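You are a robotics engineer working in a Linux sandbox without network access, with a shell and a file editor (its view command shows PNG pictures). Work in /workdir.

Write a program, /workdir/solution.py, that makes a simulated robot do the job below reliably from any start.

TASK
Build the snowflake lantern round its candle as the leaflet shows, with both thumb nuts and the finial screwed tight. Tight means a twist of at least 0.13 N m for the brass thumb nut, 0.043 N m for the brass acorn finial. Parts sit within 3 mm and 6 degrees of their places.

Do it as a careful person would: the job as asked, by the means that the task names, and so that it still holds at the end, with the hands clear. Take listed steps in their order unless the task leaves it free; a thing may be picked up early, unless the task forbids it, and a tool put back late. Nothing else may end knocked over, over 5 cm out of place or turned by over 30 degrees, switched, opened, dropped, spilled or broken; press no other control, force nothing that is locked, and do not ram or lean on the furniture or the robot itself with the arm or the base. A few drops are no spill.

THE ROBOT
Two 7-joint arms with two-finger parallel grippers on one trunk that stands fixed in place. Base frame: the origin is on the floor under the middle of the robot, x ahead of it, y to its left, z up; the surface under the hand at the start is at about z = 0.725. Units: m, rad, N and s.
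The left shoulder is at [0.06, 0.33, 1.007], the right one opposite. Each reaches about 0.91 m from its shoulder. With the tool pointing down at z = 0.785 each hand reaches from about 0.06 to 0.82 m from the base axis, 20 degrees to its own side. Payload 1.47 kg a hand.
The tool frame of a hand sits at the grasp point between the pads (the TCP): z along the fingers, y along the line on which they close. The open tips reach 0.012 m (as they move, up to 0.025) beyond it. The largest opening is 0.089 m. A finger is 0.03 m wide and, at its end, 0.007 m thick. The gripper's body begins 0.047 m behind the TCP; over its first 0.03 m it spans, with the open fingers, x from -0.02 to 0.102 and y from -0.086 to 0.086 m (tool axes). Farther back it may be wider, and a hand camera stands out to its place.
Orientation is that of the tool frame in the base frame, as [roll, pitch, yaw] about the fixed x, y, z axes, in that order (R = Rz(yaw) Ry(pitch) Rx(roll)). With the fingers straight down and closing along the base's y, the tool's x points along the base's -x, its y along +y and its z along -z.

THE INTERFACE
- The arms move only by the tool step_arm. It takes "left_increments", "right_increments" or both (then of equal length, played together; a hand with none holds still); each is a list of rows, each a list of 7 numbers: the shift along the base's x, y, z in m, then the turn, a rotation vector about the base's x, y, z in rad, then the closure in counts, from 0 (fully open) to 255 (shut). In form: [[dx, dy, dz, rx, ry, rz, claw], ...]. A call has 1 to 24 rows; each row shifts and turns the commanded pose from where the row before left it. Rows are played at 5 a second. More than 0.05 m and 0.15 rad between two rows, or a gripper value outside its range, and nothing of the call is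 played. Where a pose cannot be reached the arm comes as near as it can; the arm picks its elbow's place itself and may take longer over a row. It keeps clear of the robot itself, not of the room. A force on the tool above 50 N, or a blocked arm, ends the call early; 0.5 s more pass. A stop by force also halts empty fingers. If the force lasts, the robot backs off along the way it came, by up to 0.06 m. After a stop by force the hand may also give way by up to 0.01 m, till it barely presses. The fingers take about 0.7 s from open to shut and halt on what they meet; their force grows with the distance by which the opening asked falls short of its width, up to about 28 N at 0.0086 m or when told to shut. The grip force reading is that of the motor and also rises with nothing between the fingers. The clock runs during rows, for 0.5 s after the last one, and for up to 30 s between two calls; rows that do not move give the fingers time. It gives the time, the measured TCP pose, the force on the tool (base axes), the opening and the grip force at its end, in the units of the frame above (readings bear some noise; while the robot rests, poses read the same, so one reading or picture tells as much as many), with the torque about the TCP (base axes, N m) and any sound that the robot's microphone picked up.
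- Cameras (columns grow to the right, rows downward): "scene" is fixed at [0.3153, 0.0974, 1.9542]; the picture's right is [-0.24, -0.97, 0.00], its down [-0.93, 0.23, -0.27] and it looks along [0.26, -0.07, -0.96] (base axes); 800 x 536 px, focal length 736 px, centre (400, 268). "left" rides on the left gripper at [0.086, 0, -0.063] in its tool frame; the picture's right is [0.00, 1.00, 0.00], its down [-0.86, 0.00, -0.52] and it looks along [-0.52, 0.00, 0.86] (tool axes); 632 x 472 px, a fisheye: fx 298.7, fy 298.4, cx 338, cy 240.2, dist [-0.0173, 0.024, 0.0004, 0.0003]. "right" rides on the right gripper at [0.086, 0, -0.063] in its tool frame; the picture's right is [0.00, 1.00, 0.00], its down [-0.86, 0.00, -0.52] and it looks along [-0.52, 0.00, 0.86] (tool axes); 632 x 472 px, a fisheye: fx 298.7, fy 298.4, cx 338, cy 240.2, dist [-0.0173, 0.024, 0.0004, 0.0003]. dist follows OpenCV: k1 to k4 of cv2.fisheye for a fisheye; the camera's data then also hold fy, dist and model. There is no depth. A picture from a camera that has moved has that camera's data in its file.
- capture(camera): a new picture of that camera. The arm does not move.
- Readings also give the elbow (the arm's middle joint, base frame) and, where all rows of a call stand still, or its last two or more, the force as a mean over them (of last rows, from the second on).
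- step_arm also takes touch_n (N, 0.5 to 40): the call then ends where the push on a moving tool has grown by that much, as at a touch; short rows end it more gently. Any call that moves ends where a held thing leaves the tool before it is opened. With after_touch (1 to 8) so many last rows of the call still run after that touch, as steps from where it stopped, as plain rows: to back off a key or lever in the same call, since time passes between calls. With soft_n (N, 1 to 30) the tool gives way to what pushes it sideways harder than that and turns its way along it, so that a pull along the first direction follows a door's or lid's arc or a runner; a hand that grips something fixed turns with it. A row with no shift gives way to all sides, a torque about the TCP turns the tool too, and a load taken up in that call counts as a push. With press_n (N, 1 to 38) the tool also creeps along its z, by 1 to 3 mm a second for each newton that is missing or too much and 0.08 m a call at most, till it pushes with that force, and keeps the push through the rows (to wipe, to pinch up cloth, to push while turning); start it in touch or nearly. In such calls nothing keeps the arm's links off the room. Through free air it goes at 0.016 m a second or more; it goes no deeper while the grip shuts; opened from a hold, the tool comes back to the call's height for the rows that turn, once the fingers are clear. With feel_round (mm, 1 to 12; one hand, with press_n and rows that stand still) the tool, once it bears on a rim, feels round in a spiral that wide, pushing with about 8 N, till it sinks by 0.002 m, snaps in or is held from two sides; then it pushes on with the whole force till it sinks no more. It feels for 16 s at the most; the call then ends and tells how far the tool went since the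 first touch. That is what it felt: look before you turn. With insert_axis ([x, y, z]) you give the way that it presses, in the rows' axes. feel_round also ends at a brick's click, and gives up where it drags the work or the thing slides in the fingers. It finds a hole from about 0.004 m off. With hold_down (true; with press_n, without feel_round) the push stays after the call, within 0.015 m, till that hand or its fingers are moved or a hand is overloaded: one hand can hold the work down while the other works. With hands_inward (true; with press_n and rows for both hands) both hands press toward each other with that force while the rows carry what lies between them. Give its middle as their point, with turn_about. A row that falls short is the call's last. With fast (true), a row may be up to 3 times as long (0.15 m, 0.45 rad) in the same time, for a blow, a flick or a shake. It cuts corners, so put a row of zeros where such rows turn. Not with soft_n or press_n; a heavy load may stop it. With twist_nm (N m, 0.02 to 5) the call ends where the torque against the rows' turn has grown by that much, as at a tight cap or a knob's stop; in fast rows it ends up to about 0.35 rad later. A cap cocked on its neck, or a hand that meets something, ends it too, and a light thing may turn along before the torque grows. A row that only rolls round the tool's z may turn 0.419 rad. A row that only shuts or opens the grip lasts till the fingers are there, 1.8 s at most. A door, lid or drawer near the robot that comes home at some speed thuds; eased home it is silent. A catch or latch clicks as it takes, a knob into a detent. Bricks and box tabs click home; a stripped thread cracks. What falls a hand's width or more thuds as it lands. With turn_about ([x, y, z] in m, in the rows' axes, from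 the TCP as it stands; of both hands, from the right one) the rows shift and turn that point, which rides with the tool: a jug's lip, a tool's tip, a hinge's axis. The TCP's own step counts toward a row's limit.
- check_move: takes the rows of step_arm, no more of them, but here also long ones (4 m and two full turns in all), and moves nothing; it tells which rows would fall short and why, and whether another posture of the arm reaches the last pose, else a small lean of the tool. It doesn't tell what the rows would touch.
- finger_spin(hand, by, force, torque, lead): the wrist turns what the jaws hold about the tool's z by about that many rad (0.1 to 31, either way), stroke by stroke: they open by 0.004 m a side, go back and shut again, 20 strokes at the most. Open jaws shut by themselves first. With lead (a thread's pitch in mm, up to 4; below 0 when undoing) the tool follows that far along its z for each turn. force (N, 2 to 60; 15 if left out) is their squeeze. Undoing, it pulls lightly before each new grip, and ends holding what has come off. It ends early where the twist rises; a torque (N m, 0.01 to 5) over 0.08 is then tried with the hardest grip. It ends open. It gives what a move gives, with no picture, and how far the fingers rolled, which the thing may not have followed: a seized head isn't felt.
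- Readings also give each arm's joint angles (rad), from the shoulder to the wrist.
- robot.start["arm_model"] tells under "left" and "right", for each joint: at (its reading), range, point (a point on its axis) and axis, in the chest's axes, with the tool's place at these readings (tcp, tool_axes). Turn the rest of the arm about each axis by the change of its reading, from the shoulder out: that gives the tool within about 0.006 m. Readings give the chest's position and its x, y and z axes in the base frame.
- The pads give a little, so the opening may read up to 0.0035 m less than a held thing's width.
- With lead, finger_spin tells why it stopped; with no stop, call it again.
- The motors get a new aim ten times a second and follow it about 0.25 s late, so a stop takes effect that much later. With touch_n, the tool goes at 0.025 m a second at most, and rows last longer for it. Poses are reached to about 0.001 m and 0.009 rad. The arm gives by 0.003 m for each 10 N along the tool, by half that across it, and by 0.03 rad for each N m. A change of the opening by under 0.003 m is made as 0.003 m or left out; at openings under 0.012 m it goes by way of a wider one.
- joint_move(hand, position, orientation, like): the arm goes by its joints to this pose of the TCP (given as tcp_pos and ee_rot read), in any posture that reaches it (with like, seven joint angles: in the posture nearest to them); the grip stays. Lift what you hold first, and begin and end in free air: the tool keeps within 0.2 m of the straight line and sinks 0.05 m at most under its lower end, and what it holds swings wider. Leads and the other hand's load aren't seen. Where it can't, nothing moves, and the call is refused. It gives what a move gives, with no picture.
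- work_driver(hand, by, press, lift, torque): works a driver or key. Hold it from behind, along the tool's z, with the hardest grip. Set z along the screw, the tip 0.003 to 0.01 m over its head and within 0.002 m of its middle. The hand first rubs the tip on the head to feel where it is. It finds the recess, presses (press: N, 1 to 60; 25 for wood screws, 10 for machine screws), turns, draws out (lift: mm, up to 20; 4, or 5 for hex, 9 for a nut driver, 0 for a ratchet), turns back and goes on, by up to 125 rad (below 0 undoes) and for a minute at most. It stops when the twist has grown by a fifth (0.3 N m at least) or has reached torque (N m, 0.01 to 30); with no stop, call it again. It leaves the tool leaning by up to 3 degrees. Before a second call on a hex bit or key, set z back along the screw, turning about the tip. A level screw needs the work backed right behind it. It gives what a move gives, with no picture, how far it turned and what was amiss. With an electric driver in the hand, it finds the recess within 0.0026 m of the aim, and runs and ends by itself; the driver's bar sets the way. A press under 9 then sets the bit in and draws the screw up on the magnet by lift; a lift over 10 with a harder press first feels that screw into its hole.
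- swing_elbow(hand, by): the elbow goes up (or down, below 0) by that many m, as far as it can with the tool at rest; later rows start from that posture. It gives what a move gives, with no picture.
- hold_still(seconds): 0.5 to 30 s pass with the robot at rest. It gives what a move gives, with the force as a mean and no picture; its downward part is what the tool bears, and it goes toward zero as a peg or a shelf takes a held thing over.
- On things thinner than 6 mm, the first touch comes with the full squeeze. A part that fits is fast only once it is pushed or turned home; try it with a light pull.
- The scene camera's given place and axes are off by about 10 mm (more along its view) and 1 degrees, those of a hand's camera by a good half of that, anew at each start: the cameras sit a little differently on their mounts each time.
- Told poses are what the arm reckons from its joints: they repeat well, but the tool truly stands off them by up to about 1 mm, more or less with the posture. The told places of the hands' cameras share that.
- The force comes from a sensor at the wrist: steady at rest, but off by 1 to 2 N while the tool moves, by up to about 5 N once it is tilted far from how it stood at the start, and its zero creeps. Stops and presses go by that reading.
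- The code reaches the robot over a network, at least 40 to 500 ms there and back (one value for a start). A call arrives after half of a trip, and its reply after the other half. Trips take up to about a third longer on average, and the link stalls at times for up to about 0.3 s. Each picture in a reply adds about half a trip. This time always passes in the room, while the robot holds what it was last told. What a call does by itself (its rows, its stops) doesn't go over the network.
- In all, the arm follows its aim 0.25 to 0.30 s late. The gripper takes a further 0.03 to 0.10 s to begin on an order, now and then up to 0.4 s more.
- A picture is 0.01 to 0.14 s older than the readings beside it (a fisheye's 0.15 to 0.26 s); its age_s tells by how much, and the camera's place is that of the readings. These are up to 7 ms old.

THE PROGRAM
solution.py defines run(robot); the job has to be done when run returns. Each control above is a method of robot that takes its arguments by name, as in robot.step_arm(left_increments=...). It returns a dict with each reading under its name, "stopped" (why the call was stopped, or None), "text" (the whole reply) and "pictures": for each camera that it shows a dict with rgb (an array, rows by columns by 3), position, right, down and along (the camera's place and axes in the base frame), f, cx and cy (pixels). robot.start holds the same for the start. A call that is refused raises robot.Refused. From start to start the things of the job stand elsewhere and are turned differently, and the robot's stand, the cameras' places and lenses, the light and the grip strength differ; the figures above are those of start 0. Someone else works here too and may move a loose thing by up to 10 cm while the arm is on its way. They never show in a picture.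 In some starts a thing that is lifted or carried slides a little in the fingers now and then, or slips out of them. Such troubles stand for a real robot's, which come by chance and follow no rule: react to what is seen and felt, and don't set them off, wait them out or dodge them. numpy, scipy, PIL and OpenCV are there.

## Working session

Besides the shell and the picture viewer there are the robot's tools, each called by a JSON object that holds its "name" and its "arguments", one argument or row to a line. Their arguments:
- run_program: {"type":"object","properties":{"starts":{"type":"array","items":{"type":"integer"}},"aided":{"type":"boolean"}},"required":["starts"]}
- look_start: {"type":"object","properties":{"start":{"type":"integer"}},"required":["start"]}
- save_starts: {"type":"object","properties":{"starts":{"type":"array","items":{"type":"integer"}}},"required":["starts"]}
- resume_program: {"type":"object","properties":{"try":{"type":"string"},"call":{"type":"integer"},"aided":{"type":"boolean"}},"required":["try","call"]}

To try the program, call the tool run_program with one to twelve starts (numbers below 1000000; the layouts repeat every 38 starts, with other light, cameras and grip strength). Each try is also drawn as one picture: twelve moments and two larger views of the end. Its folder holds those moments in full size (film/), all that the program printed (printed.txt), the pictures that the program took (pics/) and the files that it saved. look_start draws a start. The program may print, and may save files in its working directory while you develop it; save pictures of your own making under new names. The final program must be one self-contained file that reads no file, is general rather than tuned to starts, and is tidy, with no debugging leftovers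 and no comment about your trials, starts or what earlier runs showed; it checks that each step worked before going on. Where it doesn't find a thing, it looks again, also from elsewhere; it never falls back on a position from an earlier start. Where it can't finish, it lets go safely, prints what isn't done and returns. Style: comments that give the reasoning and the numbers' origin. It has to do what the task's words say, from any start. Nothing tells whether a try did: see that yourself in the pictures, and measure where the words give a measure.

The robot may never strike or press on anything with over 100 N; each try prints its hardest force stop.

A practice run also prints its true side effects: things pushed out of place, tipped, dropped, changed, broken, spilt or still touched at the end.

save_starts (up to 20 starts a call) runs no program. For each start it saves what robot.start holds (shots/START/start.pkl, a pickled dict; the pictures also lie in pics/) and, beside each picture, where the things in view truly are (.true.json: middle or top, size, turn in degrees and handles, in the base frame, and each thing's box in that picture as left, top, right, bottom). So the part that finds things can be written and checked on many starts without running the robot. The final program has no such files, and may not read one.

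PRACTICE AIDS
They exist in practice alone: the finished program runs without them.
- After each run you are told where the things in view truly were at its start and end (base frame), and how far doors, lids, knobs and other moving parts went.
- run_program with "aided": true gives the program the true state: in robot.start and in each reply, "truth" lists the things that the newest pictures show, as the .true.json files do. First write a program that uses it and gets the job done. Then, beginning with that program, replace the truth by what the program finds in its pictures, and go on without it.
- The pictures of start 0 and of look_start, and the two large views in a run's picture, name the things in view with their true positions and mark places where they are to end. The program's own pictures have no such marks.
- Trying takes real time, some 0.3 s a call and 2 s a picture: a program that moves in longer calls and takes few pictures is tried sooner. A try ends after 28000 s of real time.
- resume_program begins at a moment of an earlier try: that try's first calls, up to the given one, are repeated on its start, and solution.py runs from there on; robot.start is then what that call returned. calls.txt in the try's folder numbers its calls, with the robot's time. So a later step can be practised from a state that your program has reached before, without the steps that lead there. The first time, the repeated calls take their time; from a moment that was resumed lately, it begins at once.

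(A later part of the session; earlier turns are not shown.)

```bash
cd /workdir && cat src/10_geom.py src/20_parts.py src/50_arm.py
```

```text
from collections import Counter
from contextlib import suppress
from functools import lru_cache
from itertools import cycle, product

import cv2
import numpy as np
from scipy import ndimage
from scipy.spatial.transform import Rotation

MM = 1e-3
UP = np.array([0., 0., 1.])


# ---------------------------------------------------------------- poses (4 x 4 matrices)

def unit(v):
    return v / np.maximum(np.linalg.norm(v, axis=-1, keepdims=True), 1e-12)


def wrap(angle, period=2 * np.pi):
    return (angle + period / 2) % period - period / 2


def rotation(vector):
    return Rotation.from_rotvec(np.asarray(vector, float)).as_matrix()


def rotvec(R):
    return Rotation.from_matrix(R[:3, :3]).as_rotvec()


def turn_onto(a, b):
    """The least turn that takes one unit vector onto another."""
    return rotation(unit(np.cross(a, b)) * np.arccos(np.clip(a @ b, -1, 1)))


def pose(p=(0, 0, 0), R=None):
    T = np.eye(4)
    T[:3, 3] = p
    if R is not None:
        T[:3, :3] = R
    return T


def upright(x, y, z, yaw=0.):
    return pose((x, y, z), rotation(yaw * UP))


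def nudge(d):
    """The pose of a shift d[:3] and a turn d[3:]."""
    return pose(d[:3], rotation(d[3:]))


def inv(T):
    return pose(-T[:3, :3].T @ T[:3, 3], T[:3, :3].T)


def apply(T, points):
    return np.asarray(points, float) @ T[:3, :3].T + T[:3, 3]


def shifted(T, d):
    return pose(T[:3, 3] + d, T[:3, :3])


def yaw_of(T):
    return np.arctan2(T[1, 0], T[0, 0])


def tilt_of(T):
    return np.arccos(np.clip(abs(T[2, 2]), 0, 1))


def heading(angle):
    return np.array([np.cos(angle), np.sin(angle), 0.])


# ---------------------------------------------------------------- shapes

def box(x0, x1, y0, y1, z0, z1):
    """A convex solid is a pair of like polygons, bottom and top. Sizes are given in mm."""
    ring = [(x0, y0), (x1, y0), (x1, y1), (x0, y1)]
    return np.array([[(x, y, z) for x, y in ring] for z in (z0, z1)], float) * MM


def lathe(profile, at=(0, 0), sides=20):
    """Solids of a (radius, height) profile in mm; with four sides the radius is the half width."""
    a = (np.arange(sides) + .5) * 2 * np.pi / sides
    grow = 2 ** .5 if sides == 4 else 2 / (1 + np.cos(np.pi / sides))
    rings = [np.c_[at[0] + r * grow * np.cos(a), at[1] + r * grow * np.sin(a), np.full(sides, z)] * MM
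             for r, z in profile]
    return [np.array(pair) for pair in zip(rings, rings[1:]) if pair[1][0, 2] > pair[0][0, 2]]


def fourfold(*solids):
    return [s @ rotation(k * np.pi / 2 * UP).T for k in range(4) for s in solids]


class Shape:
    """A union of convex solids, with points strewn along their edges."""

    def __init__(self, solids, spacing=3 * MM, counts=None):
        self.solids, self.planes, edges = solids, [], []
        for low, top in solids:
            k, middle = len(low), (low.mean(0) + top.mean(0)) / 2
            faces = [(low[i], np.cross(top[(i + 1) % k] - low[i], top[i] - low[(i + 1) % k])) for i in range(k)]
            faces += [(ring[0], np.cross(ring[1] - ring[0], ring[2] - ring[1])) for ring in (low, top)]
            normals = [unit(n) * np.sign(n @ (p - middle)) for p, n in faces]
            self.planes.append(np.array([[*n, n @ p] for n, (p, _) in zip(normals, faces)]))
            for i in range(k):
                j = (i + 1) % k
                edges += [(low[i], low[j], normals[i], normals[k]), (top[i], top[j], normals[i], normals[k + 1]),
                          (low[j], top[j], normals[i], normals[j])]
        a, b, n1, n2 = map(np.array, zip(*edges))
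        if counts is None:
            counts = np.maximum(1, np.round(np.linalg.norm(b - a, axis=1) / spacing)).astype(int)
        self.counts = counts
        e = np.repeat(np.arange(len(a)), counts)
        t = np.concatenate([(np.arange(n) + .5) / n for n in counts])
        self.points = a[e] + t[:, None] * (b - a)[e]
        self.along, self.n1, self.n2 = unit(b - a)[e], n1[e], n2[e]
        owner = np.repeat(np.arange(len(solids)), [3 * s.shape[1] for s in solids])[e]
        self.hulls = [np.r_[solid.reshape(-1, 3), self.points[owner == k][::4]] for k, solid in enumerate(solids)]

    def depth(self, eye, points):
        """Where the rays from eye through the points first meet the shape (1 = at the point, inf = never)."""
        rays, first = points - eye, np.full(len(points), np.inf)
        for planes in self.planes:
            speed = rays @ planes[:, :3].T
            t = (planes[:, 3] - planes[:, :3] @ eye) / np.where(abs(speed) < 1e-12, 1e-12, speed)
            enter, leave = np.where(speed < 0, t, -np.inf).max(1), np.where(speed >= 0, t, np.inf).min(1)
            first = np.where((enter < leave) & (leave > 0), np.minimum(first, enter), first)
        return first

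    def outline(self, eye):
        """The points that stand against the background as seen from eye, and the way out at each."""
        rays = self.points - eye
        i = np.flatnonzero((rays * self.n1).sum(1) * (rays * self.n2).sum(1) < 0)
        out = unit(np.cross(self.along[i], rays[i]))
        out *= np.sign((out * (self.n1[i] + self.n2[i])).sum(1))[:, None]
        pixel = np.linalg.norm(rays[i], axis=1, keepdims=True) / 300
        free = np.ones(len(i), bool)
        for gap in (.5, 3.):
            free &= np.isinf(self.depth(eye, self.points[i] + gap * pixel * out))
        return i[free], out[free]


# ---------------------------------------------------------------- the hand's shape

def finger_reach(opening):
    """How far the tips stand beyond the TCP: they swing on 54 mm links (found by touching the table)."""
    return np.sqrt(0.05415 ** 2 - (opening / 2 - 0.00937) ** 2) - 0.02845


def both_fingers(opening, *solids):
    """Solids given from the inner edge of a finger's tip, placed on both fingers."""
    return [(s + [0, opening / 2, finger_reach(opening)]) * [1, side, 1] for side in (1, -1) for s in solids]


@lru_cache
def finger_tips(opening):
    """Pad, plate and rib of the fingers, as the hand's camera sees them."""
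    return Shape(both_fingers(opening, box(-14.4, 13.4, 0, 1.2, -37, -2.53), box(-16, 16.1, 1.2, 7.02, -38, -3.55),
                              box(-8.1, 8.2, 7.02, 13.93, -38, -12.68)), spacing=1.5 * MM)


@lru_cache
def hand_cover(opening):
    """What the fingers and their links hide from the camera, with a margin."""
    return Shape(both_fingers(opening, box(-17, 17, -1, 9, -30, 0), box(-17, 17, -1, 15, -62, -20),
                              box(-22, 22, 2, 45, -85, -45)), spacing=1.)


def skin(solids, spacing=14 * MM):
    """Points all over the boxes that bound some solids."""
    points = []
    for solid in solids:
        low, high = solid.min((0, 1)), solid.max((0, 1))
        axes = [np.linspace(a, b, 1 + int(np.ceil((b - a) / spacing))) for a, b in zip(low, high)]
        grid = np.stack(np.meshgrid(*axes), -1).reshape(-1, 3)
        points.append(grid[((grid == low) | (grid == high)).any(1)])
    return np.concatenate(points)


@lru_cache
def hand_skin(opening):
    """The whole hand, measured in pictures of the other hand: fingers, links, body, camera, stalk, cable box."""
    wide = 53 + 33 * opening / 0.089
    return skin(both_fingers(opening, box(-15.5, 15.5, 0, 7.3, -12, 0), box(-15.5, 15.5, 0, 14.5, -38, -12),
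                             box(-16, 16, 0, 30, -58, -38))
                + [box(-16, 16, -wide, wide, -80, -36 - 20 * opening / 0.089), box(-25, 35, -53, 53, -120, -47),
                   box(-40, 40, -50, 50, -200, -120), box(75, 110, -16, 16, -100, -63),
                   box(35, 80, -6, 6, -125, -90), box(-57, -25, -20, 20, -120, -80)])


# ---------------------------------------------------------------- the parts
# All sizes were measured in the hands' pictures and by touch. A part's origin is the middle of its foot.

TABLE = 0.725


def ring(radius, z, n=8):
    return np.array([radius * heading(a) + z * UP for a in np.arange(n) * 2 * np.pi / n]) * MM


class Kind:
    """turns: how often the outline repeats round z (0: it is round). core: points that lie in it however it is
    turned. halo: points that lie beside it. hold: the width between the fingers, the height at which they take it
    and how far their tips go past that. extra: solids that are in the way, but not of its colour."""

    def __init__(self, colour, solids, turns, core, halo, hold=(0, 0, 0), spacing=3, extra=()):
        self.colour, self.shape, self.turns = colour, Shape(solids, spacing * MM), turns
        self.core, self.halo = np.vstack(core), np.vstack(halo)
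        self.width, self.held_at, self.depth = np.array(hold) * MM
        self.blocks = np.array([(s.min((0, 1)), s.max((0, 1))) for s in [*solids, *extra]])
        self.skin, self.height = skin([*solids, *extra]), self.shape.points[:, 2].max()
        self.radius = np.linalg.norm(self.shape.points[:, :2], axis=1).max()


BASE_TOP, SEAT_FLOOR, POST_TOP, STUD_TOP = 20 * MM, 13 * MM, 146 * MM, 170 * MM
POST_AT = 56 * MM    # posts, studs, the rim's holes and the panes' grooves lie this far from the middle, each way
BAR_AT = 55.4 * MM   # and the middles of the rim's bars this far
SLOTS, SLOT_FLOOR = np.array([-72, -24, 24, 72]) * MM, 6 * MM   # along the holder's y
ROOF_PLUG, ROOF_STUD = 8.1 * MM, 72 * MM
THREAD = 6 * MM      # a nut or the finial drops over its stud till this much is left to be screwed

STUDS = [box(53, 59, 53, 59, 146, 170), box(-59, -53, -59, -53, 146, 170)]
FRAME = Kind('red', [box(-74, 74, -74, 74, 2.3, 20)]
             + fourfold(box(47.2, 65, 47.2, 65, 20, 146), box(58, 65.3, -47, 47, 20, 29.2)),
             4, [ring(0, 20, 1), ring(25, 20, 4), ring(60, 20)], [ring(125, 0)], (18, 125, 15), 4, STUDS)
RIM = Kind('red', fourfold(box(40, 70.8, -70.8, 70.8, .4, 12)), 4, [ring(63, 11)], [ring(20, 0, 4), ring(118, 0, 4)],
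           (31, 6.5, 5))
CAGE = Kind('red', FRAME.shape.solids + [solid + POST_TOP * UP for solid in RIM.shape.solids], 4,
            [ring(63, 157)], [ring(135, 0)], spacing=4, extra=STUDS)   # the frame once the rim is on it
HOLDER = Kind('wood', [box(-65.6, 65.6, -99.5, 99.5, 3, 28)], 2, [ring(0, 28, 1), ring(55, 28)], [ring(135, 0)])
PANE = Kind('glass', [box(-51.5, 51.5, -1.5, 1.5, 0, 124)], 2, [ring(0, 60, 1)], [ring(70, 60)], (3, 110, 14))
CANDLE = Kind('cream', lathe([(25, 3), (25, 93)], sides=32), 0, [ring(12, z, 3) for z in (15, 50, 85)],
              [ring(45, 45)], (50, 75, 11))
ROOF = Kind('green', lathe([(38.8, 0), (38.8, 8.1), (46.1, 8.1), (46.1, 11.9), (18, 38), (18, 58.4), (14.4, 61.4)],
                           sides=4), 4, [ring(32, 18), ring(10, 48, 4)], [ring(85, 5)], (36, 49, 9), 2,
            extra=[box(-3, 3, -3, 3, 61, 72)])
NUT = Kind('brass', lathe([(10.35, 0), (10.35, 14.2)]), 0, [ring(6, 7, 5)], [ring(24, 7)], (20.8, 8.7, 6), 1.5)
FINIAL = Kind('brass', lathe([(9.8, 0), (9.8, 13), (7.5, 13), (11.5, 19.1), (11, 26.5), (1, 38.3)]), 0,
              [ring(6, 11, 5)], [ring(30, 11)], (22.9, 22, 10), 1.5)


def on_leaflet(*places):
    """Points given by how far right of the sheet's middle and how far up it they are; it leans back by 26 degrees."""
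    return [np.array([(-96.5 + .438 * up, -right, .9 * up) for right, up in places]) * MM]


# The leaflet is only an obstacle. It is known by its red drawings and by the blank paper between them.
LEAFLET = Kind('red', [np.array([box(-96.5 + .487 * z, 96.5 - .2 * z, -210, 210, z, z)[0] for z in (low, low + 10)])
                       for low in range(0, 270, 10)], 1,
               on_leaflet((-148, 207), (-48, 207), (47, 207), (145, 205), (-146, 118), (-48, 118), (-95, 28),
                          (73, 50), (133, 50), (103, 19), (103, 82)),
               on_leaflet((-170, 50), (-30, 50), (35, 50), (175, 50), (145, 145), (-98, 150), (0, 150), (-98, 230),
                          (0, 230), (97, 230), (103, 50)), spacing=20)


class Thing:
    """A thing and its pose. What stands in the holder or sits in the lantern has that as its base, and goes with it."""

    def __init__(self, name, kind, T, base=None):
        self.name, self.kind = name, kind
        self.lost = base is None   # until it has been seen, its pose means nothing
        self.fell, self.failed_grips, self.rolled = False, [], 0.   # rolled: how far it has been screwed
        self.put(T, base)

    def put(self, T, base=None):
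        self.base, self.local = base, T if base is None else inv(base.T) @ T

    @property
    def T(self):
        return self.local if self.base is None else self.base.T @ self.local

    @property
    def middle(self):
        return apply(self.T, self.kind.height / 2 * UP)

    @property
    def lies(self):
        return not self.kind.turns and tilt_of(self.T) > 1

    @property
    def inverted(self):
        """A nut's ends look alike, but only one of them takes the thread. Which is up is a guess till it is tried."""
        return self.kind is NUT and self.T[2, 2] < 0 and not self.lies

    @property
    def askew(self):
        """After a fall the rim or the roof may lean on something, or lie on top of it."""
        return self.kind in (RIM, ROOF) and (self.T[2, 2] < .9995 or self.T[2, 3] > TABLE + 2 * MM)

    def distance(self, points):
        """From each point to the boxes that bound the thing."""
        local, blocks = apply(inv(self.T), points)[:, None], self.kind.blocks
        return np.linalg.norm(np.maximum(np.maximum(blocks[:, 0] - local, local - blocks[:, 1]), 0), axis=2).min(1)
# ---------------------------------------------------------------- one arm

class Setback(Exception):
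    """Something did not go as planned; the step may be tried again."""


class Failure(Exception):
    """Something went wrong that another try won't mend."""


def claw_for(opening):
    """The closure that gives an opening, from readings of the empty gripper."""
    return float(np.interp(opening / MM, [0, 8.1, 18.7, 25.5, 32.8, 36.9, 54.1, 88.9],
                           [255, 230, 200, 180, 160, 150, 100, 0]))


class Arm:
    def __init__(self, robot, side):
        self.robot, self.side = robot, side
        self.kin = Kinematics(robot.start['arm_model'][side], np.array(robot.start['chest position']))
        self.mount, self.balance = MOUNT, np.ones(3)
        self.held, self.grasp = None, None   # the thing in the fingers and its pose in the tool's frame
        self.barred = []   # poses to which it has found no way; plans keep off them
        self.read(robot.start)
        self.claw = claw_for(self.opening)

    def read(self, reply):
        position, angles, self.joints, self.force, self.torque = (
            np.array(reply[f'{self.side}_{key}'])
            for key in ('tcp_pos', 'ee_rot', 'joint angles', 'ft_force', 'wrist_torque'))
        self.at = pose(position, Rotation.from_euler('xyz', angles).as_matrix())
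        self.opening, self.stopped = reply[f'{self.side}_opening'], reply['stopped']
        if self.held:
            self.held.put(self.at @ self.grasp)

    def rows(self, poses):
        return [[*map(float, b[:3, 3] - a[:3, 3]), *map(float, rotvec(b[:3, :3] @ a[:3, :3].T)), self.claw]
                for a, b in zip([self.at] + poses, poses)]

    def step(self, rows, **options):
        self.read(self.robot.step_arm(**{self.side + '_increments': rows}, **options))
        # The pads give by up to 3.5 mm; a pane is thinner than that, but reads its own width.
        if self.held and self.opening < max(self.held.kind.width - 8 * MM, 1.5 * MM):
            thing, self.held = self.held, None
            thing.lost = thing.fell = True
            raise Setback(f'the {thing.name} slipped out of the fingers')

    def rest(self, rows=3, **options):
        self.step([[0.] * 6 + [self.claw]] * rows, **options)

    def play(self, poses, **options):
        """Go through the poses. True if the arm got there, False if a stop that was asked for ended it."""
        rows, ends = self.rows(poses + poses[-1:]), poses + poses[-1:]   # the last row lets the arm settle
        for first in range(0, len(rows), 24):
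            self.step(rows[first:first + 24], **options)
            if self.stopped:
                if options:
                    return False
                raise Setback(f'the {self.side} arm was stopped: {self.stopped}')
            miss = inv(self.at) @ ends[min(first + 24, len(rows)) - 1]
            if np.linalg.norm(miss[:3, 3]) > 8 * MM or np.linalg.norm(rotvec(miss)) > .06:
                raise Setback(f'the {self.side} arm fell short of its path')
        return True

    def move(self, T, step=MAX_SHIFT, **options):
        path = between(self.at, T, shift=step)
        if self.kin.follow(self.unwound(), path[::-4][::-1]) is None:
            raise Setback(f'a move is out of the reach of the {self.side} arm')
        return self.play(path, **options)

    def shift(self, d, step=MAX_SHIFT, **options):
        return self.move(shifted(self.at, d), step, **options)

    def lower(self, depth, step=1 * MM, force=3):
        """Go down till something is touched; True if it was. Less than 3 N is lost in the sensor's noise."""
        return not self.shift(-depth * UP, step, touch_n=force)

    def settle(self, T, point=(0, 0, 0)):
        """Go to T and take out what the arm misses it by, judged at a point of the tool's frame."""
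        self.move(T, 10 * MM)
        for _ in range(4):
            error = apply(T, point) - apply(self.at, point)
            if np.linalg.norm(error[:2]) < .35 * MM:
                return
            self.shift(error * [1, 1, 0])

    def unwound(self):
        """The joints, or where the shoulder's first and third have wound themselves up against each other (as they
        do when the upper arm passes the vertical) those of the plain posture."""
        q = self.kin.posture(self.at) if abs(self.joints[2]) > 1.2 else None
        if q is None:
            return self.joints
        return np.r_[q[:6], np.clip(self.joints[6] + wrap(q[6] - self.joints[6]), -2.95, 2.95)]

    def jump(self, T, joints):
        self.read(self.robot.joint_move(hand=self.side, position=T[:3, 3].tolist(), like=joints.tolist(),
                                        orientation=Rotation.from_matrix(T[:3, :3]).as_euler('xyz').tolist()))

    def raise_elbow(self, tolerance=0.05):
        """From move to move the elbow wanders to one side; the plans count on it standing up."""
        posture = self.kin.posture(self.at)
        if posture is not None:
            sunk = self.kin.forward(posture)[1][3] - self.kin.forward(self.joints)[1][3]
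            if np.linalg.norm(sunk) > tolerance:
                self.read(self.robot.swing_elbow(hand=self.side, by=max(0.02, 2 * float(sunk[2]))))

    def open(self, opening):
        claw, self.held = claw_for(min(opening, 0.089)), None
        if abs(claw - self.claw) > 1:
            self.claw = claw
            self.rest(2)

    def close(self):
        self.claw = 255.
        self.rest(1)
        self.rest(2)

    @property
    def load(self):
        """Points all over the held thing, in the tool's frame."""
        return apply(self.grasp, self.held.kind.skin) if self.held else np.zeros((0, 3))

    def hold(self, thing, T):
        self.held, self.grasp = thing, inv(self.at) @ T
        thing.put(T)

    def spin(self, **options):
        """Screw on what lies between the fingers. Gives how far they rolled, and whether the twist was reached."""
        reply = self.robot.finger_spin(hand=self.side, **options)
        self.read(reply)
        self.claw = claw_for(self.opening)
        if abs(self.joints[6]) > 2.6:   # the open fingers turn back from the last joint's end
            self.play(between(self.at, self.at @ upright(0, 0, 0, -.6 * np.sign(self.joints[6] * self.kin.roll))))
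        return reply['fingers rolled'], 'torque asked' in str(reply['stopped'])

    def look(self):
        return View(self.robot.capture(camera=self.side)['pictures'][self.side], self)

    def reaches(self, poses):
        """The robot's own verdict on a path, which knows how the arms and the trunk keep apart."""
        every = int(np.ceil(len(poses) / 24))
        verdict = self.robot.check_move(**{self.side + '_increments': self.rows(poses[::-every][::-1])})
        return not any('fall short' in key for key in verdict)
```

```bash
cd /workdir && cat src/30_kin.py src/60_plan.py src/70_watch.py
```

```text
# ---------------------------------------------------------------- kinematics

DOWN = np.diag([-1., 1., -1.])   # fingers down, closing along y, the camera on the near (-x) side
MAX_SHIFT, MAX_TURN = 0.04, 0.14   # per row, a little under the interface's limits
LIMB = 0.063      # half the thickness of the forearm and the wrist, with 8 mm to spare
STRETCH = 0.640   # from shoulder to wrist, 9 mm short of the straight arm


def tool(p, yaw=0., lean=(0, 0, 0)):
    """Fingers down, the camera looking along yaw; the whole is then leaned by a level rotation vector."""
    return pose(p, rotation(lean) @ rotation(yaw * UP) @ DOWN)


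def lean_toward(direction, angle):
    """The lean that swings the finger tips toward a level direction."""
    return np.cross(unit(direction * [1, 1, 0]), UP) * angle


def yaw_and_lean(T):
    lean = lean_toward(T[:3, 2], np.arccos(np.clip(-T[2, 2], -1, 1)))
    return yaw_of(rotation(-lean) @ T[:3, :3] @ DOWN), lean


def between(A, B, laps=0, shift=MAX_SHIFT, turn=MAX_TURN):
    """Poses from A (left out) to B; laps adds whole turns of yaw, to go the long way round."""
    (yaw0, lean0), (yaw1, lean1) = yaw_and_lean(A), yaw_and_lean(B)
    spin, way = wrap(yaw1 - yaw0) + 2 * np.pi * laps, B[:3, 3] - A[:3, 3]
    n = int(max(1, np.ceil(np.linalg.norm(way) / shift),
                np.ceil((abs(spin) + np.linalg.norm(lean1 - lean0)) / turn)))
    return [tool(A[:3, 3] + t * way, yaw0 + t * spin, lean0 + t * (lean1 - lean0)) for t in np.arange(1, n + 1) / n]


class Kinematics:
    def __init__(self, model, chest):
        self.at, self.range = np.array(model['at']), np.array(model['range'])
        self.points, self.axes = np.array(model['point']) + chest, unit(np.array(model['axis']))
        u, _, vt = np.linalg.svd(np.array(model['tool_axes']).T)
        self.tcp = pose(np.array(model['tcp']) + chest, u @ vt)
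        self.shoulder, self.roll = self.points[0], self.axes[6] @ self.tcp[:3, 2]   # the last joint's sense about z
        self.skew = np.cross(np.eye(3)[None], self.axes[:, None])

    def forward(self, q):
        """The tool's pose and the joints' points and axes."""
        d = (q - self.at)[:, None, None]
        turns = np.eye(3) + np.sin(d) * self.skew + (1 - np.cos(d)) * self.skew @ self.skew
        R, p, points, axes = np.eye(3), np.zeros(3), np.empty((7, 3)), np.empty((7, 3))
        for i in range(7):
            points[i], axes[i] = R @ self.points[i] + p, R @ self.axes[i]
            R = R @ turns[i]
            p = points[i] - R @ self.points[i]
        return pose(p, R) @ self.tcp, points, axes

    def solve(self, T, q, steps=8, raise_elbow=False):
        """The joints nearest to q that reach T, limits aside; None if there are none."""
        q = np.array(q, float)
        for _ in range(steps):
            now, points, axes = self.forward(q)
            error = np.r_[T[:3, 3] - now[:3, 3], .3 * rotvec(T[:3, :3] @ now[:3, :3].T)]
            if np.linalg.norm(error) < .3 * MM:
                return q
            J = np.c_[np.cross(axes, now[:3, 3] - points), .3 * axes].T
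            if raise_elbow:   # with the third joint at zero the elbow stands straight up
                J[:, 2] = 0
            step = J.T @ np.linalg.solve(J @ J.T + 1e-5 * np.eye(6), error)
            q += step / max(1, abs(step).max() / .4)
        return None

    def slack(self, q):
        """How far the joints are from their ends, in rad. Past 2.75 the elbow folds the hand into the arm."""
        return min((q - self.range[:, 0]).min(), (self.range[:, 1] - q).min(), 2.75 - q[3])

    def stretch(self, q):
        points = self.forward(q)[1]
        return np.linalg.norm(points[5] - points[1])

    def posture(self, T):
        """The elbow-up joints that reach T, or None."""
        side, out = np.sign(self.axes[0, 2]), T[:3, 3] - 0.247 * T[:3, 2] - self.shoulder
        if np.linalg.norm(out) > 0.74:   # upper arm, forearm and wrist offset add up to 0.725 m
            return None
        azimuth = np.arctan2(out[1], out[0])
        seed = [side * azimuth, .5, 0, 1.6, 0, 1.1, -side * (np.pi + yaw_and_lean(T)[0] - azimuth)]
        q = self.solve(T, seed, 20, raise_elbow=True)
        return None if q is None else np.r_[q[:6], wrap(q[6])]

    def follow(self, q, poses):
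        """The joints along a path, or None; like the robot, it takes the least joint motion."""
        trail, least = [], min(.03, self.slack(q) - .05)   # a path may begin with a joint at its end
        for T in poses:
            q = self.solve(T, q)
            if q is None or self.slack(q) < least:
                return None
            trail.append(q)
        return trail

    def limbs(self, q):
        """The middles of balls of LIMB radius that cover the forearm, the yoke that holds the wrist from the outer
        side, and the wrist (measured in the scene camera's pictures)."""
        T, points, axes = self.forward(q)
        back = axes[4] * np.sign(axes[4] @ (points[3] - points[5]))
        outward = unit(np.cross(T[:3, 3] - points[5], T[:3, 2])) * np.sign(self.shoulder[1])
        forearm = np.array([(300, 0), (240, 0), (180, 0), (125, 35), (65, 60), (0, 60), (0, 0)]) * MM
        return np.r_[points[5] + forearm @ [back, outward], [apply(T, -0.245 * UP)]]


# ---------------------------------------------------------------- keeping clear

class Room:
    """The things on the table, and how to get about between them."""

    def __init__(self, robot):
        self.arms = Arm(robot, 'left'), Arm(robot, 'right')
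        self.things = []

    def partner(self, arm):
        return self.arms[arm is self.arms[0]]

    def others(self, *but):
        return [thing for thing in self.things if thing not in but and not (thing.base or thing).lost]

    def gap(self, points, but=(), most=0.06):
        """From each point to the nearest thing."""
        gap = np.full(len(points), most)
        for thing in self.others(*but):
            near = np.linalg.norm(points - thing.middle, axis=1) < np.hypot(thing.kind.radius, thing.kind.height / 2) + most
            if near.any():
                gap[near] = np.minimum(gap[near], thing.distance(points[near]))
        return gap

    def clearance(self, arm, poses, joints, opening, but=(), load=np.zeros((0, 3))):
        """At each pose, how far the hand, its load (points in the tool's frame) and the arm are from any thing.
        It is 0 where the hand is too near the table."""
        hand = hand_skin(round(opening, 3))
        points = np.array([apply(T, np.r_[hand, load]) for T in poses])
        gap = self.gap(points.reshape(-1, 3), but).reshape(len(poses), -1).min(1)
        gap[(points[:, :len(hand), 2] < TABLE + np.where(hand[:, 2] > 0, 0, 10) * MM).any(1)] = 0
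        return np.minimum(gap, self.elbow_room(arm, joints))

    def elbow_room(self, arm, joints):
        """In each posture, how far the forearm and the wrist are from the table, any thing, or the column of the
        other arm (some 0.15 m thick)."""
        limbs = np.concatenate([arm.kin.limbs(q) for q in joints])
        column = np.linalg.norm((limbs - self.partner(arm).kin.shoulder)[:, :2], axis=1) - 0.075
        gap = np.min([self.gap(limbs, most=2 * LIMB), limbs[:, 2] - TABLE, column], axis=0)
        return gap.reshape(len(joints), -1).min(1) - LIMB

    def mind_arm(self, arm, T):
        """Before a short way down to T: the arm may stand otherwise than planned, and come too near something."""
        def cramped(room):
            q = arm.kin.solve(T, arm.joints)
            return q is not None and self.elbow_room(arm, [q])[0] < room

        if cramped(0.02):
            arm.raise_elbow(0.01)
        if cramped(0):
            raise Setback(f'the {arm.side} forearm has no room')

    def room_for(self, arm, poses, joints):
        """The clearance of the hand as it is now."""
        return self.clearance(arm, poses, joints, arm.opening, [arm.held], arm.load)

    def effort(self, arm, T, rise, opening, but, reserve=0., room=4 * MM):
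        """How awkward it is to work at T and to come and go by the way rise: little room, a stretched arm, a
        joint near its end or a forearm turned over. Infinite where it can't be done."""
        poses, joints = [shifted(T, t * rise) for t in (1, 0, .5)], []
        if any(np.linalg.norm((P - poses[0])[:3, 3]) < 0.05 and np.linalg.norm(rotvec(inv(P) @ T)) < .3
               for P in arm.barred):
            return np.inf
        for P in poses:
            joints.append(arm.kin.posture(P))
            q = joints[-1]
            if q is None or arm.kin.slack(q) < .2 or arm.kin.stretch(q) > STRETCH - reserve or abs(q[4]) > 2.2:
                return np.inf
        gap = self.clearance(arm, poses, joints, opening, but).min()
        if gap < room:
            return np.inf
        return (max(0, 1 - gap / 0.025) + max(0, max(map(arm.kin.stretch, joints)) - 0.62) / 0.04
                + max(0, 1 - min(map(arm.kin.slack, joints))) / 3 + max(0, abs(joints[1][4]) - 1.2))

    def raised(self, arm, T, height):
        """T at a height, drawn toward the shoulder as far as the arm's length asks."""
        T = shifted(T, max(0, height - T[2, 3]) * UP)
        inward = unit((arm.kin.shoulder - T[:3, 3]) * [1, 1, 0])
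        for _ in range(30):
            q = arm.kin.posture(T)
            if q is not None and arm.kin.stretch(q) <= STRETCH:
                break
            T = shifted(T, 0.01 * inward)
        return T

    def routes(self, arm, goal):
        """Paths to a pose, with their joints: straight where it is near, else over the top of everything."""
        hangs = (arm.at[2, 3] - apply(arm.at, arm.load)[:, 2]).max(initial=0.03)
        tops = [apply(t.T, t.kind.skin)[:, 2].max() for t in self.others(arm.held) if t.kind is not LEAFLET]
        safe = max([TABLE + STUD_TOP] + tops) + 0.035 + hangs
        near = np.linalg.norm((goal[:3, 3] - arm.at[:3, 3])[:2]) < 0.12 or min(goal[2, 3], arm.at[2, 3]) > safe
        turn = np.sign(wrap(yaw_and_lean(goal)[0] - yaw_and_lean(arm.at)[0])) or 1
        # High up the arm seldom has the length or the room for a leaned hand, so it leans on the way down.
        plumb = [tool(T[:3, 3], yaw_and_lean(T)[0]) for T in (arm.at, goal)]
        a, b = (self.raised(arm, T, safe) for T in plumb)
        stops = [[]] * int(near) + [[a, b], [self.raised(arm, T, safe + 0.06) for T in plumb]]
        # Where the leaflet is in the way of a turning hand, the turn is made nearer to the robot.
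        inward = 0.12 * unit((arm.kin.shoulder - (arm.at[:3, 3] + goal[:3, 3]) / 2) * [1, 1, 0])
        stops.append([a, shifted(a, inward), shifted(b, inward), b])
        # A stretched arm can't rise straight up; behind the lantern it may have to swerve as it does.
        for aside in np.outer((.35, -.35, .7, -.7), np.cross(UP, inward)):
            stops.append([self.raised(arm, shifted(T, aside), safe) for T in plumb])
        if max(tilt_of(arm.at), tilt_of(goal)) > .1:   # between tall things it has to keep its lean
            up, down = (self.raised(arm, T, safe) for T in (arm.at, goal))
            leave, come = (T @ pose(-0.06 * UP) for T in (arm.at, goal))
            stops += [[leave, a, b, come], [up, down], [up, a, b, down], [up, b], [a, down]]
        for via in stops:
            via = [arm.at, *via, goal]
            for laps in (0, -turn, turn):   # the last joint may have to go the long way round
                legs = [(start, end, laps * (k == len(via) // 2 - 1)) for k, (start, end) in enumerate(zip(via, via[1:]))]
                path = [T for leg in legs if leg[2] or abs(leg[0] - leg[1]).max() > 1e-4 for T in between(*leg)] or [goal]
                joints = arm.kin.follow(arm.unwound(), path)
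                if joints is not None and arm.kin.slack(joints[-1]) > .1:
                    yield path, joints
                    break

    def jump(self, arm, joints):
        """Go by the joints, if there is room for the hand to swing out as it does then. True if it went."""
        trail = np.linspace(arm.joints, joints, 20)
        poses = [arm.kin.forward(q)[0] for q in trail]
        gaps = self.room_for(arm, poses, trail)
        if (gaps >= np.minimum(0.035, gaps[0] + 3 * MM * np.arange(20))).all() and gaps[0] > 0.01:
            with suppress(arm.robot.Refused):
                arm.jump(poses[-1] if np.linalg.norm(poses[-1] - arm.at) > .02 else arm.at, joints)
                return True
        return False

    def travel(self, arm, goal, again=True):
        """Go to a pose in free air."""
        if arm.unwound() is not arm.joints:   # only a move by joints unwinds the shoulder
            self.jump(arm, arm.unwound())
        arm.raise_elbow()
        routes = []
        for path, joints in self.routes(arm, goal):
            # Only near its ends need a path come close to anything.
            ends = np.min([[np.linalg.norm(T[:3, 3] - E[:3, 3]) for T in path] for E in (arm.at, goal)], 0)
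            share = (self.room_for(arm, path, joints) / np.minimum(0.03, 0.004 + ends / 4)).min()
            plain = abs(joints[-1][4]) < 2.3 and abs(joints[-1][2]) < 1.2
            if share >= 1 and plain and arm.reaches(path):
                return arm.play(path)
            routes.append((min(share, 1), plain, path))
        for share, plain, path in sorted(routes, key=lambda route: -route[0]):
            if share > (.3 if again else .1) and not (share == 1 and plain) and arm.reaches(path):
                if not (arm.play(path) if share > .3 else arm.play(path, touch_n=6)):   # a narrow way is felt along
                    raise Setback(f'the {arm.side} hand touched something on its way')
                return True
        if not again:
            arm.barred.append(goal)
            raise Setback(f'no free way for the {arm.side} arm')
        # The arm may have got into a posture that no straight way leads out of.
        for T in (arm.at, goal):
            q = arm.kin.posture(self.raised(arm, tool(T[:3, 3], yaw_and_lean(T)[0]), TABLE + 0.3))
            if q is not None and arm.kin.slack(q) > .1 and self.jump(arm, q):
                break
        return self.travel(arm, goal, again=False)

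    def back_away(self, arm):
        """Draw the hand straight back, or its load straight up, till it is clear of everything."""
        for _ in range(9):
            if arm.at[2, 3] > TABLE + 0.08 and self.room_for(arm, [arm.at], [arm.joints])[0] > 0.012:
                return
            with suppress(Setback):   # at the arm's full length there may be no further way back
                arm.shift(0.02 * (UP if arm.held else -arm.at[:3, 2]), 10 * MM)

    def facing(self, arm, p, turn):
        """Fingers down at p, the camera looking outward and then turned right by so much. The last joint has its
        ends just where that turn is nil."""
        out = np.asarray(p) - arm.kin.shoulder
        return tool(p, np.arctan2(out[1], out[0]) - turn)

    def park(self, arm):
        """To the arm's own side, out of the other one's way."""
        home = self.facing(arm, (0.36, 0.55 * np.sign(arm.kin.shoulder[1]), 1.06), np.pi / 2)
        if np.linalg.norm(arm.at[:3, 3] - home[:3, 3]) > 0.01:
            self.travel(arm, home)

    def use(self, arm):
        """One arm works at a time."""
        self.park(self.partner(arm))
# ---------------------------------------------------------------- seeing what is where

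TABLE_TOP = (0.2, 1.05, -0.65, 0.65)   # the area that is searched
PARTS = (('frame', FRAME), ('leaflet', LEAFLET), ('rim', RIM), ('holder', HOLDER), ('roof', ROOF),
         ('candle', CANDLE), ('finial', FINIAL), ('nut', NUT), ('other nut', NUT))


class Watcher(Planner):
    def __init__(self, robot):
        super().__init__(robot)
        self.things = [Thing(name, kind, lying(kind) if kind is FINIAL else np.eye(4)) for name, kind in PARTS]
        self.frame, self.holder = (next(t for t in self.things if t.kind is kind) for kind in (FRAME, HOLDER))
        self.things += [Thing('pane', PANE, pose((0, y, SLOT_FLOOR)), self.holder) for y in SLOTS]
        self.viewpoints = cycle([(0, 0, 0), (-.1, .12, .7), (.05, -.08, -.5)])

    def hiders(self, thing):
        """The things that may hide a thing. Its own panes don't: they are clear."""
        return [other for other in self.others(thing) if not (other.base is thing and other.kind in (PANE, RIM))]

    def loose(self):
        """What stands or lies on the table by itself."""
        return [thing for thing in self.things
                if not thing.base and thing.kind is not PANE and all(thing is not arm.held for arm in self.arms)]

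    def visit(self, arm, stations):
        """Pictures from those of the (pose, opening) stations that the arm can get to."""
        self.use(arm)
        views = []
        for T, opening in stations:
            with suppress(Setback):
                arm.open(opening)
                self.travel(arm, self.raised(arm, T, T[2, 3]))
                views.append(arm.look())
        return views

    def overview(self):
        """Three pictures by each empty hand from over the leaflet's height. They overlap, so that whatever one hides
        another shows; from time to time the viewpoints differ."""
        views, (x, y, turn) = [], next(self.viewpoints)
        for arm in sorted(self.arms, key=lambda arm: abs(arm.at[1, 3])):   # the one that is in the way begins
            side = np.sign(arm.kin.shoulder[1])
            own = [] if arm.held else self.visit(arm, [
                (tool((px + x, side * (py + y), 1.08), side * (yaw + turn)), opening)
                for px, py, yaw, opening in ((.5, .42, -1.57, .089), (.54, .1, -1.57, .06), (.54, .02, 1.57, .089))])
            if own and arm.mount is MOUNT:
                arm.balance = white_balance(own)
                calibrate(arm, own)
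            views += own
        return views

    def enter(self, thing, views, area):
        """Find a thing in some pictures and note its pose. True if it was found."""
        others = self.hiders(thing)
        T = find(thing, views, others, area)
        if T is None:
            return False
        thing.put(nearest_turn(thing.kind, T, thing.T))
        thing.lost, masks = False, [view.clear(others, thing) for view in views]
        if thing.kind is RIM or thing.kind is FRAME and not self.built(PANE):
            thing.put(turn_to_marks(thing.kind, views, masks, thing.T))
        return True

    def inspect(self, thing):
        """Find a thing anew in pictures from close by and from three sides. True if it was found."""
        arm = min(self.arms, key=lambda arm: np.linalg.norm(arm.kin.shoulder - thing.middle))
        p = thing.middle + 0.06 * unit(arm.kin.shoulder - thing.middle) + 0.17 * UP
        views = self.visit(arm, [(self.facing(arm, p, turn), 0.089) for turn in (1.2, 3.1, 5.1)])
        return bool(views) and self.enter(thing, views, around(thing.middle)) and self.track(views, thing)

    def survey(self):
        """Find all loose things afresh, the big ones first so that they are not taken for small ones."""
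        views, wanted = [], self.loose()
        for _ in range(3):
            views += self.overview()
            for thing in wanted:   # so that none of the brass parts hides another from a place that it has left
                thing.lost |= thing.kind.colour == 'brass'
            wanted = [thing for thing in wanted
                      if not self.enter(thing, views, TABLE_TOP if thing.lost else around(thing.middle))
                      and (thing.lost or thing.kind is not LEAFLET)]   # a fallen part may hide the leaflet's print
            for thing in wanted:
                thing.lost = True
            if not wanted:
                return

    def learn_cameras(self):
        """Each hand looks at the frame from four sides, with its fingers at four openings."""
        for arm in sorted(self.arms, key=lambda arm: abs(arm.at[1, 3])):
            poses = [self.facing(arm, self.frame.T[:3, 3] * [1, 1, 0] + 0.99 * UP, turn) for turn in (.6, 2.2, 3.9, 5.5)]
            views = self.visit(arm, [(shifted(T, -0.03 * T[:3, 0]), opening)
                                     for T, opening in zip(poses, (.02, .089, .05, .089))])
            seen = [(view, self.frame.middle) for view in views if self.track([view], self.frame)]
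            views = [view for view, middle in seen if np.linalg.norm(middle - self.frame.middle) < 8 * MM]
            if views:
                calibrate(arm, views, self.frame, self.hiders(self.frame))

    def track(self, views, thing):
        """Bring the pose of a loose thing up to date from some pictures. True if they show it."""
        kind, masks = thing.kind, [view.clear(self.hiders(thing), thing) for view in views]
        if thing.askew:
            score, T = judged(kind, views, masks, *fit_freely(kind, views, masks, thing.T, spread=(4 * MM, .04)))
        elif kind.turns:
            score, T = judged(kind, views, masks, *fit_on_table(kind, views, masks, thing.T, (14, 8, 4, 2, 2)))
        else:
            score, T = identify(kind, views, masks, spot_of(kind, thing.T), None if thing.fell else thing.lies)
        if score < .5:
            return self.enter(thing, views, around(thing.middle))
        thing.put(turn_to_marks(kind, views, masks, T) if kind is RIM else nearest_turn(kind, T, thing.T))
        return True

    def notice(self, view, *but):
        """Look for the things that are in plain view no longer where they were, so as not to run into them."""
        for thing in self.loose():
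            if thing not in but and thing.kind is not LEAFLET and not thing.lost:
                clear = view.clear(self.hiders(thing), thing)
                shape = view.silhouette(thing.kind.shape, thing.T) > 0
                if (np.count_nonzero(clear & shape) > max(60, .7 * np.count_nonzero(shape))
                        and lookup(clear, view.project(thing.middle))
                        and likeness(thing.kind, [view], [clear], thing.T) < .15):
                    self.enter(thing, [view], around(thing.middle))

    def see(self, arm, thing, view=None):
        """Look at a thing on the table. Gives how far it is from where it was thought to be."""
        view, before, lay = view or arm.look(), apply(thing.T, thing.kind.skin), thing.lies
        if not self.track([view], thing):
            thing.lost = True
            raise Setback(f'the {thing.name} is not where it was')
        self.notice(view, thing)
        return np.linalg.norm(apply(thing.T, thing.kind.skin) - before, axis=1).max() + (thing.lies != lay)

    def see_in_hand(self, arm, view):
        """The pads keep a thing centred and square, but it may swing between them and slide down."""
        thing = arm.held
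        if thing.kind is PANE:   # edge on, it is all but invisible
            return
        masks, fits = [view.clear(self.hiders(thing), thing)], []
        for slide in (0, 6 * MM, 12 * MM):
            T = shifted(thing.T, -slide * UP)
            about = arm.at @ pose(apply(inv(arm.at) @ T, thing.kind.held_at * UP) * [1, 0, 1])
            T, share = fit(thing.kind.shape, thing.kind.colour, [view], masks, T,
                           [2 * MM, .5 * MM, 6 * MM, .01, .03, .01], (16, 10, 5, 3, 2), about)
            fits.append((share - 2 * slide, T))
        share, T = max(fits, key=lambda found: found[0])
        if share > .4:
            arm.hold(thing, T)
```

```bash
cd /workdir && cat dev/trace.py dev/resume.py dev/res.txt dev/sum.py; grep -n "" runs/038_start126/log.txt | tail -40
```

```text
# ======== DEV TRACE
import pickle, traceback, time, builtins
LOG=open('log.txt','w',buffering=1); NOW=[0.,0]; DEPTH=[0]; TRUTH=[None]; NLOOK=[0]
def log(*a): builtins.print(f'{NOW[0]:6.1f} c{NOW[1]:<4d}'+' '*DEPTH[0],*a,file=LOG)
def print(*a): log('PRINT',*a)
def fmt(x):
    if isinstance(x,Thing): return x.name
    if isinstance(x,Arm): return x.side
    if isinstance(x,np.ndarray):
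        if x.shape==(4,4): return '<%.4f %.4f %.4f y%.1f t%.1f>'%(*x[:3,3],np.degrees(yaw_of(x)),np.degrees(tilt_of(x)))
        return str(np.round(x,4)) if x.size<8 else 'arr'
    if isinstance(x,(float,np.floating)): return '%.4f'%x
    if isinstance(x,(tuple,list)): return '('+','.join(map(fmt,x))+')' if len(x)<7 else f'[{len(x)}]'
    if isinstance(x,(View,Kind)): return '_'
    return str(x)[:60]
def traced(cls,name,after=None,before=True):
    f=getattr(cls,name)
    def g(self,*a,**k):
        if before: log(name,*map(fmt,a),*[f'{x}={fmt(v)}' for x,v in k.items()])
        DEPTH[0]+=1; t=time.process_time()
        try: r=f(self,*a,**k)
        finally: DEPTH[0]-=1
        t=time.process_time()-t
        if after: log('=',name,fmt(r),after(self,*a,**k),'cpu %.0f'%t if t>3 else '')
        return r
    setattr(cls,name,g)
def true_of(thing):
    if not TRUTH[0]: return ''
    key={'other nut':'nut','frame':'lantern','holder':'holder'}.get(thing.name,thing.name)
    best=None
    for t in TRUTH[0]:
        p=t.get('centre')
        if p is None: continue
        d=np.linalg.norm((np.array(p)-thing.middle)[:2])
        if thing.name.split()[-1] in t['name'] and (best is None or d<best[0]): best=(d,t,p)
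    if best is None: return 'notruth'
    d,t,p=best
    return ' ttilt %s '%t.get('tilt')+'err '+str(np.round((thing.middle-p)*1e3,1).tolist())+' yaw %.1f'%(np.degrees(wrap(yaw_of(thing.T)-np.radians(t.get('yaw',0)),np.pi/2)))
def _look(self):
    r=self.robot.capture(camera=self.side); pic=r['pictures'][self.side]; TRUTH[0]=r.get('truth')
    s=dict(tag=str(NOW[1]),h=self.side,pic={k:(cv2.imencode('.png',v)[1] if k=='rgb' else v) for k,v in pic.items()},at=self.at.copy(),op=self.opening,joints=self.joints.copy(),truth=r.get('truth'),mount=self.mount.copy(),balance=self.balance.copy(),
           things=[(t.name,t.T.copy(),t.base and t.base.name,t.lost,t is self.held) for t in JOB[0].things])
    with open('shots.pkl','ab') as f: pickle.dump(s,f)
    log('look',NLOOK[0],self.side,fmt(self.at)); NLOOK[0]+=1
    return View(pic,self)
Arm.look=_look
JOB=[None]
class Spy:
    def __init__(s,r): s.r=r; s.start=r.start; s.Refused=r.Refused
    def __getattr__(s,n):
        f=getattr(s.r,n)
        def g(**k):
            NOW[1]+=1
            r=f(**k)
            if 'time_s' in r: NOW[0]=r['time_s']
            if n=='finger_spin': log('SPIN',k,{x:v for x,v in r.items() if not x.startswith(('left','right','chest','text','pic','truth'))},r[k['hand']+'_tcp_pos'],r[k['hand']+'_wrist_torque'])
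            elif n=='check_move':
                if any('fall short' in x for x in r): log('CHECK',r['text'][:300].replace('\n',' | '))
            elif n=='step_arm' and (r['stopped'] or 'feel_round' in k or 'sound' in str(r.keys())):
                h='left' if 'left_increments' in k else 'right'
                log('STOP',str(r['stopped'])[8:70],r[h+'_tcp_pos'],r[h+'_ft_force'],r[h+'_wrist_torque'],{x:v for x,v in r.items() if not x.startswith(('left','right','chest','text','pic','truth','stopped','time'))})
            elif n=='joint_move': log('JUMP',k['like'],'->',r[k['hand']+'_joint angles'],r['stopped'],r[k['hand']+'_tcp_pos'],k['position'])
            elif n not in('step_arm','capture'): log(n,k)
            return r
        return g
for n in 'survey inspect learn_cameras drag_frame build_in put_down let_go set_in set_on_stud screw park recover put_back give_up'.split():
    if hasattr(Job,n): traced(Job,n)
traced(Job,'take',lambda s,arm,t,g:'op %.4f'%arm.opening)
traced(Job,'feel_top',lambda *a:'')
traced(Job,'bring',lambda s,arm:'')
traced(Job,'hover',lambda s,arm,*a:fmt(arm.at),False)
traced(Job,'see',lambda s,arm,t,*a:t.name+' '+fmt(t.T)+true_of(t),False)
traced(Job,'enter',lambda s,t,*a:t.name+' '+fmt(t.T)+true_of(t),False)
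traced(Job,'see_in_hand',lambda s,arm,v:'grasp '+str(np.round(arm.grasp[:3,3]*1e3,1).tolist())+' tilt %.1f '%np.degrees(tilt_of(arm.held.T))+true_of(arm.held),False)
traced(Arm,'lower',lambda a,*x,**k:fmt(x)+fmt(a.at)+str(a.force)+(' foot %.4f'%a.held.T[2,3] if a.held else ''),False)
_run=run
_init=Job.__init__
def init(self,robot): JOB[0]=self; _init(self,robot)
Job.__init__=init
def run(robot):
    try: _run(Spy(robot)); log('END')
    except Exception: log(traceback.format_exc()); builtins.print('CRASH',traceback.format_exc()[-300:])

# ======== DEV RESUME: dev/res.txt holds: run, look index, names to mark built, names to mark fallen
def restore(robot):
    cfg=eval(open('/workdir/dev/res.txt').read()); S=[]
    f=open(f"/workdir/runs/{cfg['run']}/shots.pkl",'rb')
    while True:
        try: S.append(pickle.load(f))
        except EOFError: break
    S=[s for s in S if int(s['tag'])<=cfg['call']]
    spy=Spy(robot); spy.start={**pickle.load(open('/workdir/shots/0/start.pkl','rb')),**robot.start}
    J=Job(spy); named=lambda n:next(t for t in J.things if t.name==n)
    for t,(n,T,b,lost,held) in zip(J.things,S[-1]['things']): t.put(T); t.lost=lost
    for t,(n,T,b,lost,held) in zip(J.things,S[-1]['things']):
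        if b: t.put(T,named(b))
    for n in cfg.get('built',[]):
        t=next(t for t,s in zip(J.things,S[-1]['things']) if t.name==n and (s[4] or n!='pane')); t.put(min((J.frame.T@s for s in J.seats(t.kind)),key=lambda P:np.linalg.norm((P-t.T)[:2,3])),J.frame); t.lost=False
    for n in cfg.get('fell',[]): named(n).lost=named(n).fell=True
    if J.built(RIM): J.frame.kind=CAGE
    for a in J.arms:
        s=[s for s in S if s['h']==a.side][-1]; a.mount=s['mount']; a.balance=s['balance']
    J.prepared=True; J.named=named; NOW[1]=cfg['call']
    return J,cfg
class Stop(Exception): pass
def run(robot):
    try:
        J,cfg=restore(robot)
        if cfg.get('until'):
            bi=J.build_in
            def build_in(t):
                if t.name==cfg['until']: raise Stop
                bi(t)
            J.build_in=build_in
        if cfg.get('script'): exec(open('/workdir/dev/'+cfg['script']).read(),globals(),dict(J=J,cfg=cfg))
        else: J.run()
        log('END')
    except Stop: log('END')
    except Exception: log(traceback.format_exc()); builtins.print('CRASH',traceback.format_exc()[-300:])
dict(run='032_start25',call=212,built=['pane'],until='nut',script='s_drop.py',what='rim',drops=[('frame',.02,-.03,.2),('frame',.04,.01,.2),('frame',0.003,0.002,.19),('holder',.05,.06,.12),('roof',.04,.0,.15)])
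import sys,glob,re
for d in sorted(glob.glob(f'/workdir/runs/{sys.argv[1]}_start*'),key=lambda d:int(d.split('start')[1])):
    L=open(d+'/log.txt').read().split('\n'); out=[]; cur=''; hov=0
    for l in L:
        c=l[7:12].strip(); m=re.search(r'build_in (.*)',l)
        if m: cur=m[1]; hov=0
        if '= hover' in l:
            hov+=1
            if hov==2: out.append(f'{c} retry-{cur}')
        if 'PRINT' in l and 'All parts' not in l: out.append(c+' '+l.split('PRINT')[1].replace('Setback: ','').replace('the ','').strip()[:60])
        if '= feel_top' in l: out.append(c+' top '+l.split()[4])
        if 'JUMP' in l: out.append('J')
        if 'CHECK' in l: out.append('K')
        if 'take False' in l: out.append(c+' replan-'+cur)
        if 'Traceback' in l: out.append('CRASH '+' '.join(L[-5:])[-200:])
        if re.search(r'take \w+ frame',l): out.append('drag')
    print(d.split('/')[-1],'OK' if any('All parts' in l for l in L) else 'FAIL',L[-2][:6],'; '.join(out)[:700])
256:1007.4 c374  recover
257:1007.4 c374  screw
258:1008.5 c375  PRINT Setback: a move is out of the reach of the left arm
259:1008.5 c375  recover
260:1008.5 c375  screw
261:1008.5 c375  PRINT Setback: a move is out of the reach of the left arm
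262:1008.5 c375  recover
263:1008.5 c375  screw
264:1008.5 c375  PRINT Setback: a move is out of the reach of the left arm
265:1008.5 c375  recover
266:1008.5 c375  screw
267:1008.5 c375  PRINT Setback: a move is out of the reach of the left arm
268:1008.5 c375  recover
269:1008.5 c375  screw
270:1008.5 c375  PRINT Setback: a move is out of the reach of the left arm
271:1008.5 c375  recover
272:1008.5 c375  screw
273:1008.5 c375  PRINT Setback: a move is out of the reach of the left arm
274:1008.5 c375  recover
275:1008.5 c375  screw
276:1008.5 c375  PRINT Setback: a move is out of the reach of the left arm
277:1008.5 c375  recover
278:1008.5 c375  screw
279:1008.5 c375  PRINT Setback: a move is out of the reach of the left arm
280:1008.5 c375  recover
281:1008.5 c375  screw
282:1008.5 c375  PRINT Setback: a move is out of the reach of the left arm
283:1008.5 c375  recover
284:1008.5 c375  screw
285:1008.5 c375  PRINT Setback: a move is out of the reach of the left arm
286:1008.5 c375  recover
287:1008.5 c375  screw
288:1008.5 c375  PRINT Setback: a move is out of the reach of the left arm
289:1008.5 c375  recover for_good=True
290:1008.5 c375  park left
291:1011.0 c376   swing_elbow {'hand': 'left', 'by': 0.36273546768613585}
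292:1021.9 c379  park right
293:1021.9 c379  PRINT Not screwed tight: other nut
294:1021.9 c379  PRINT Not built in: roof, finial
295:1021.9 c379  END
```

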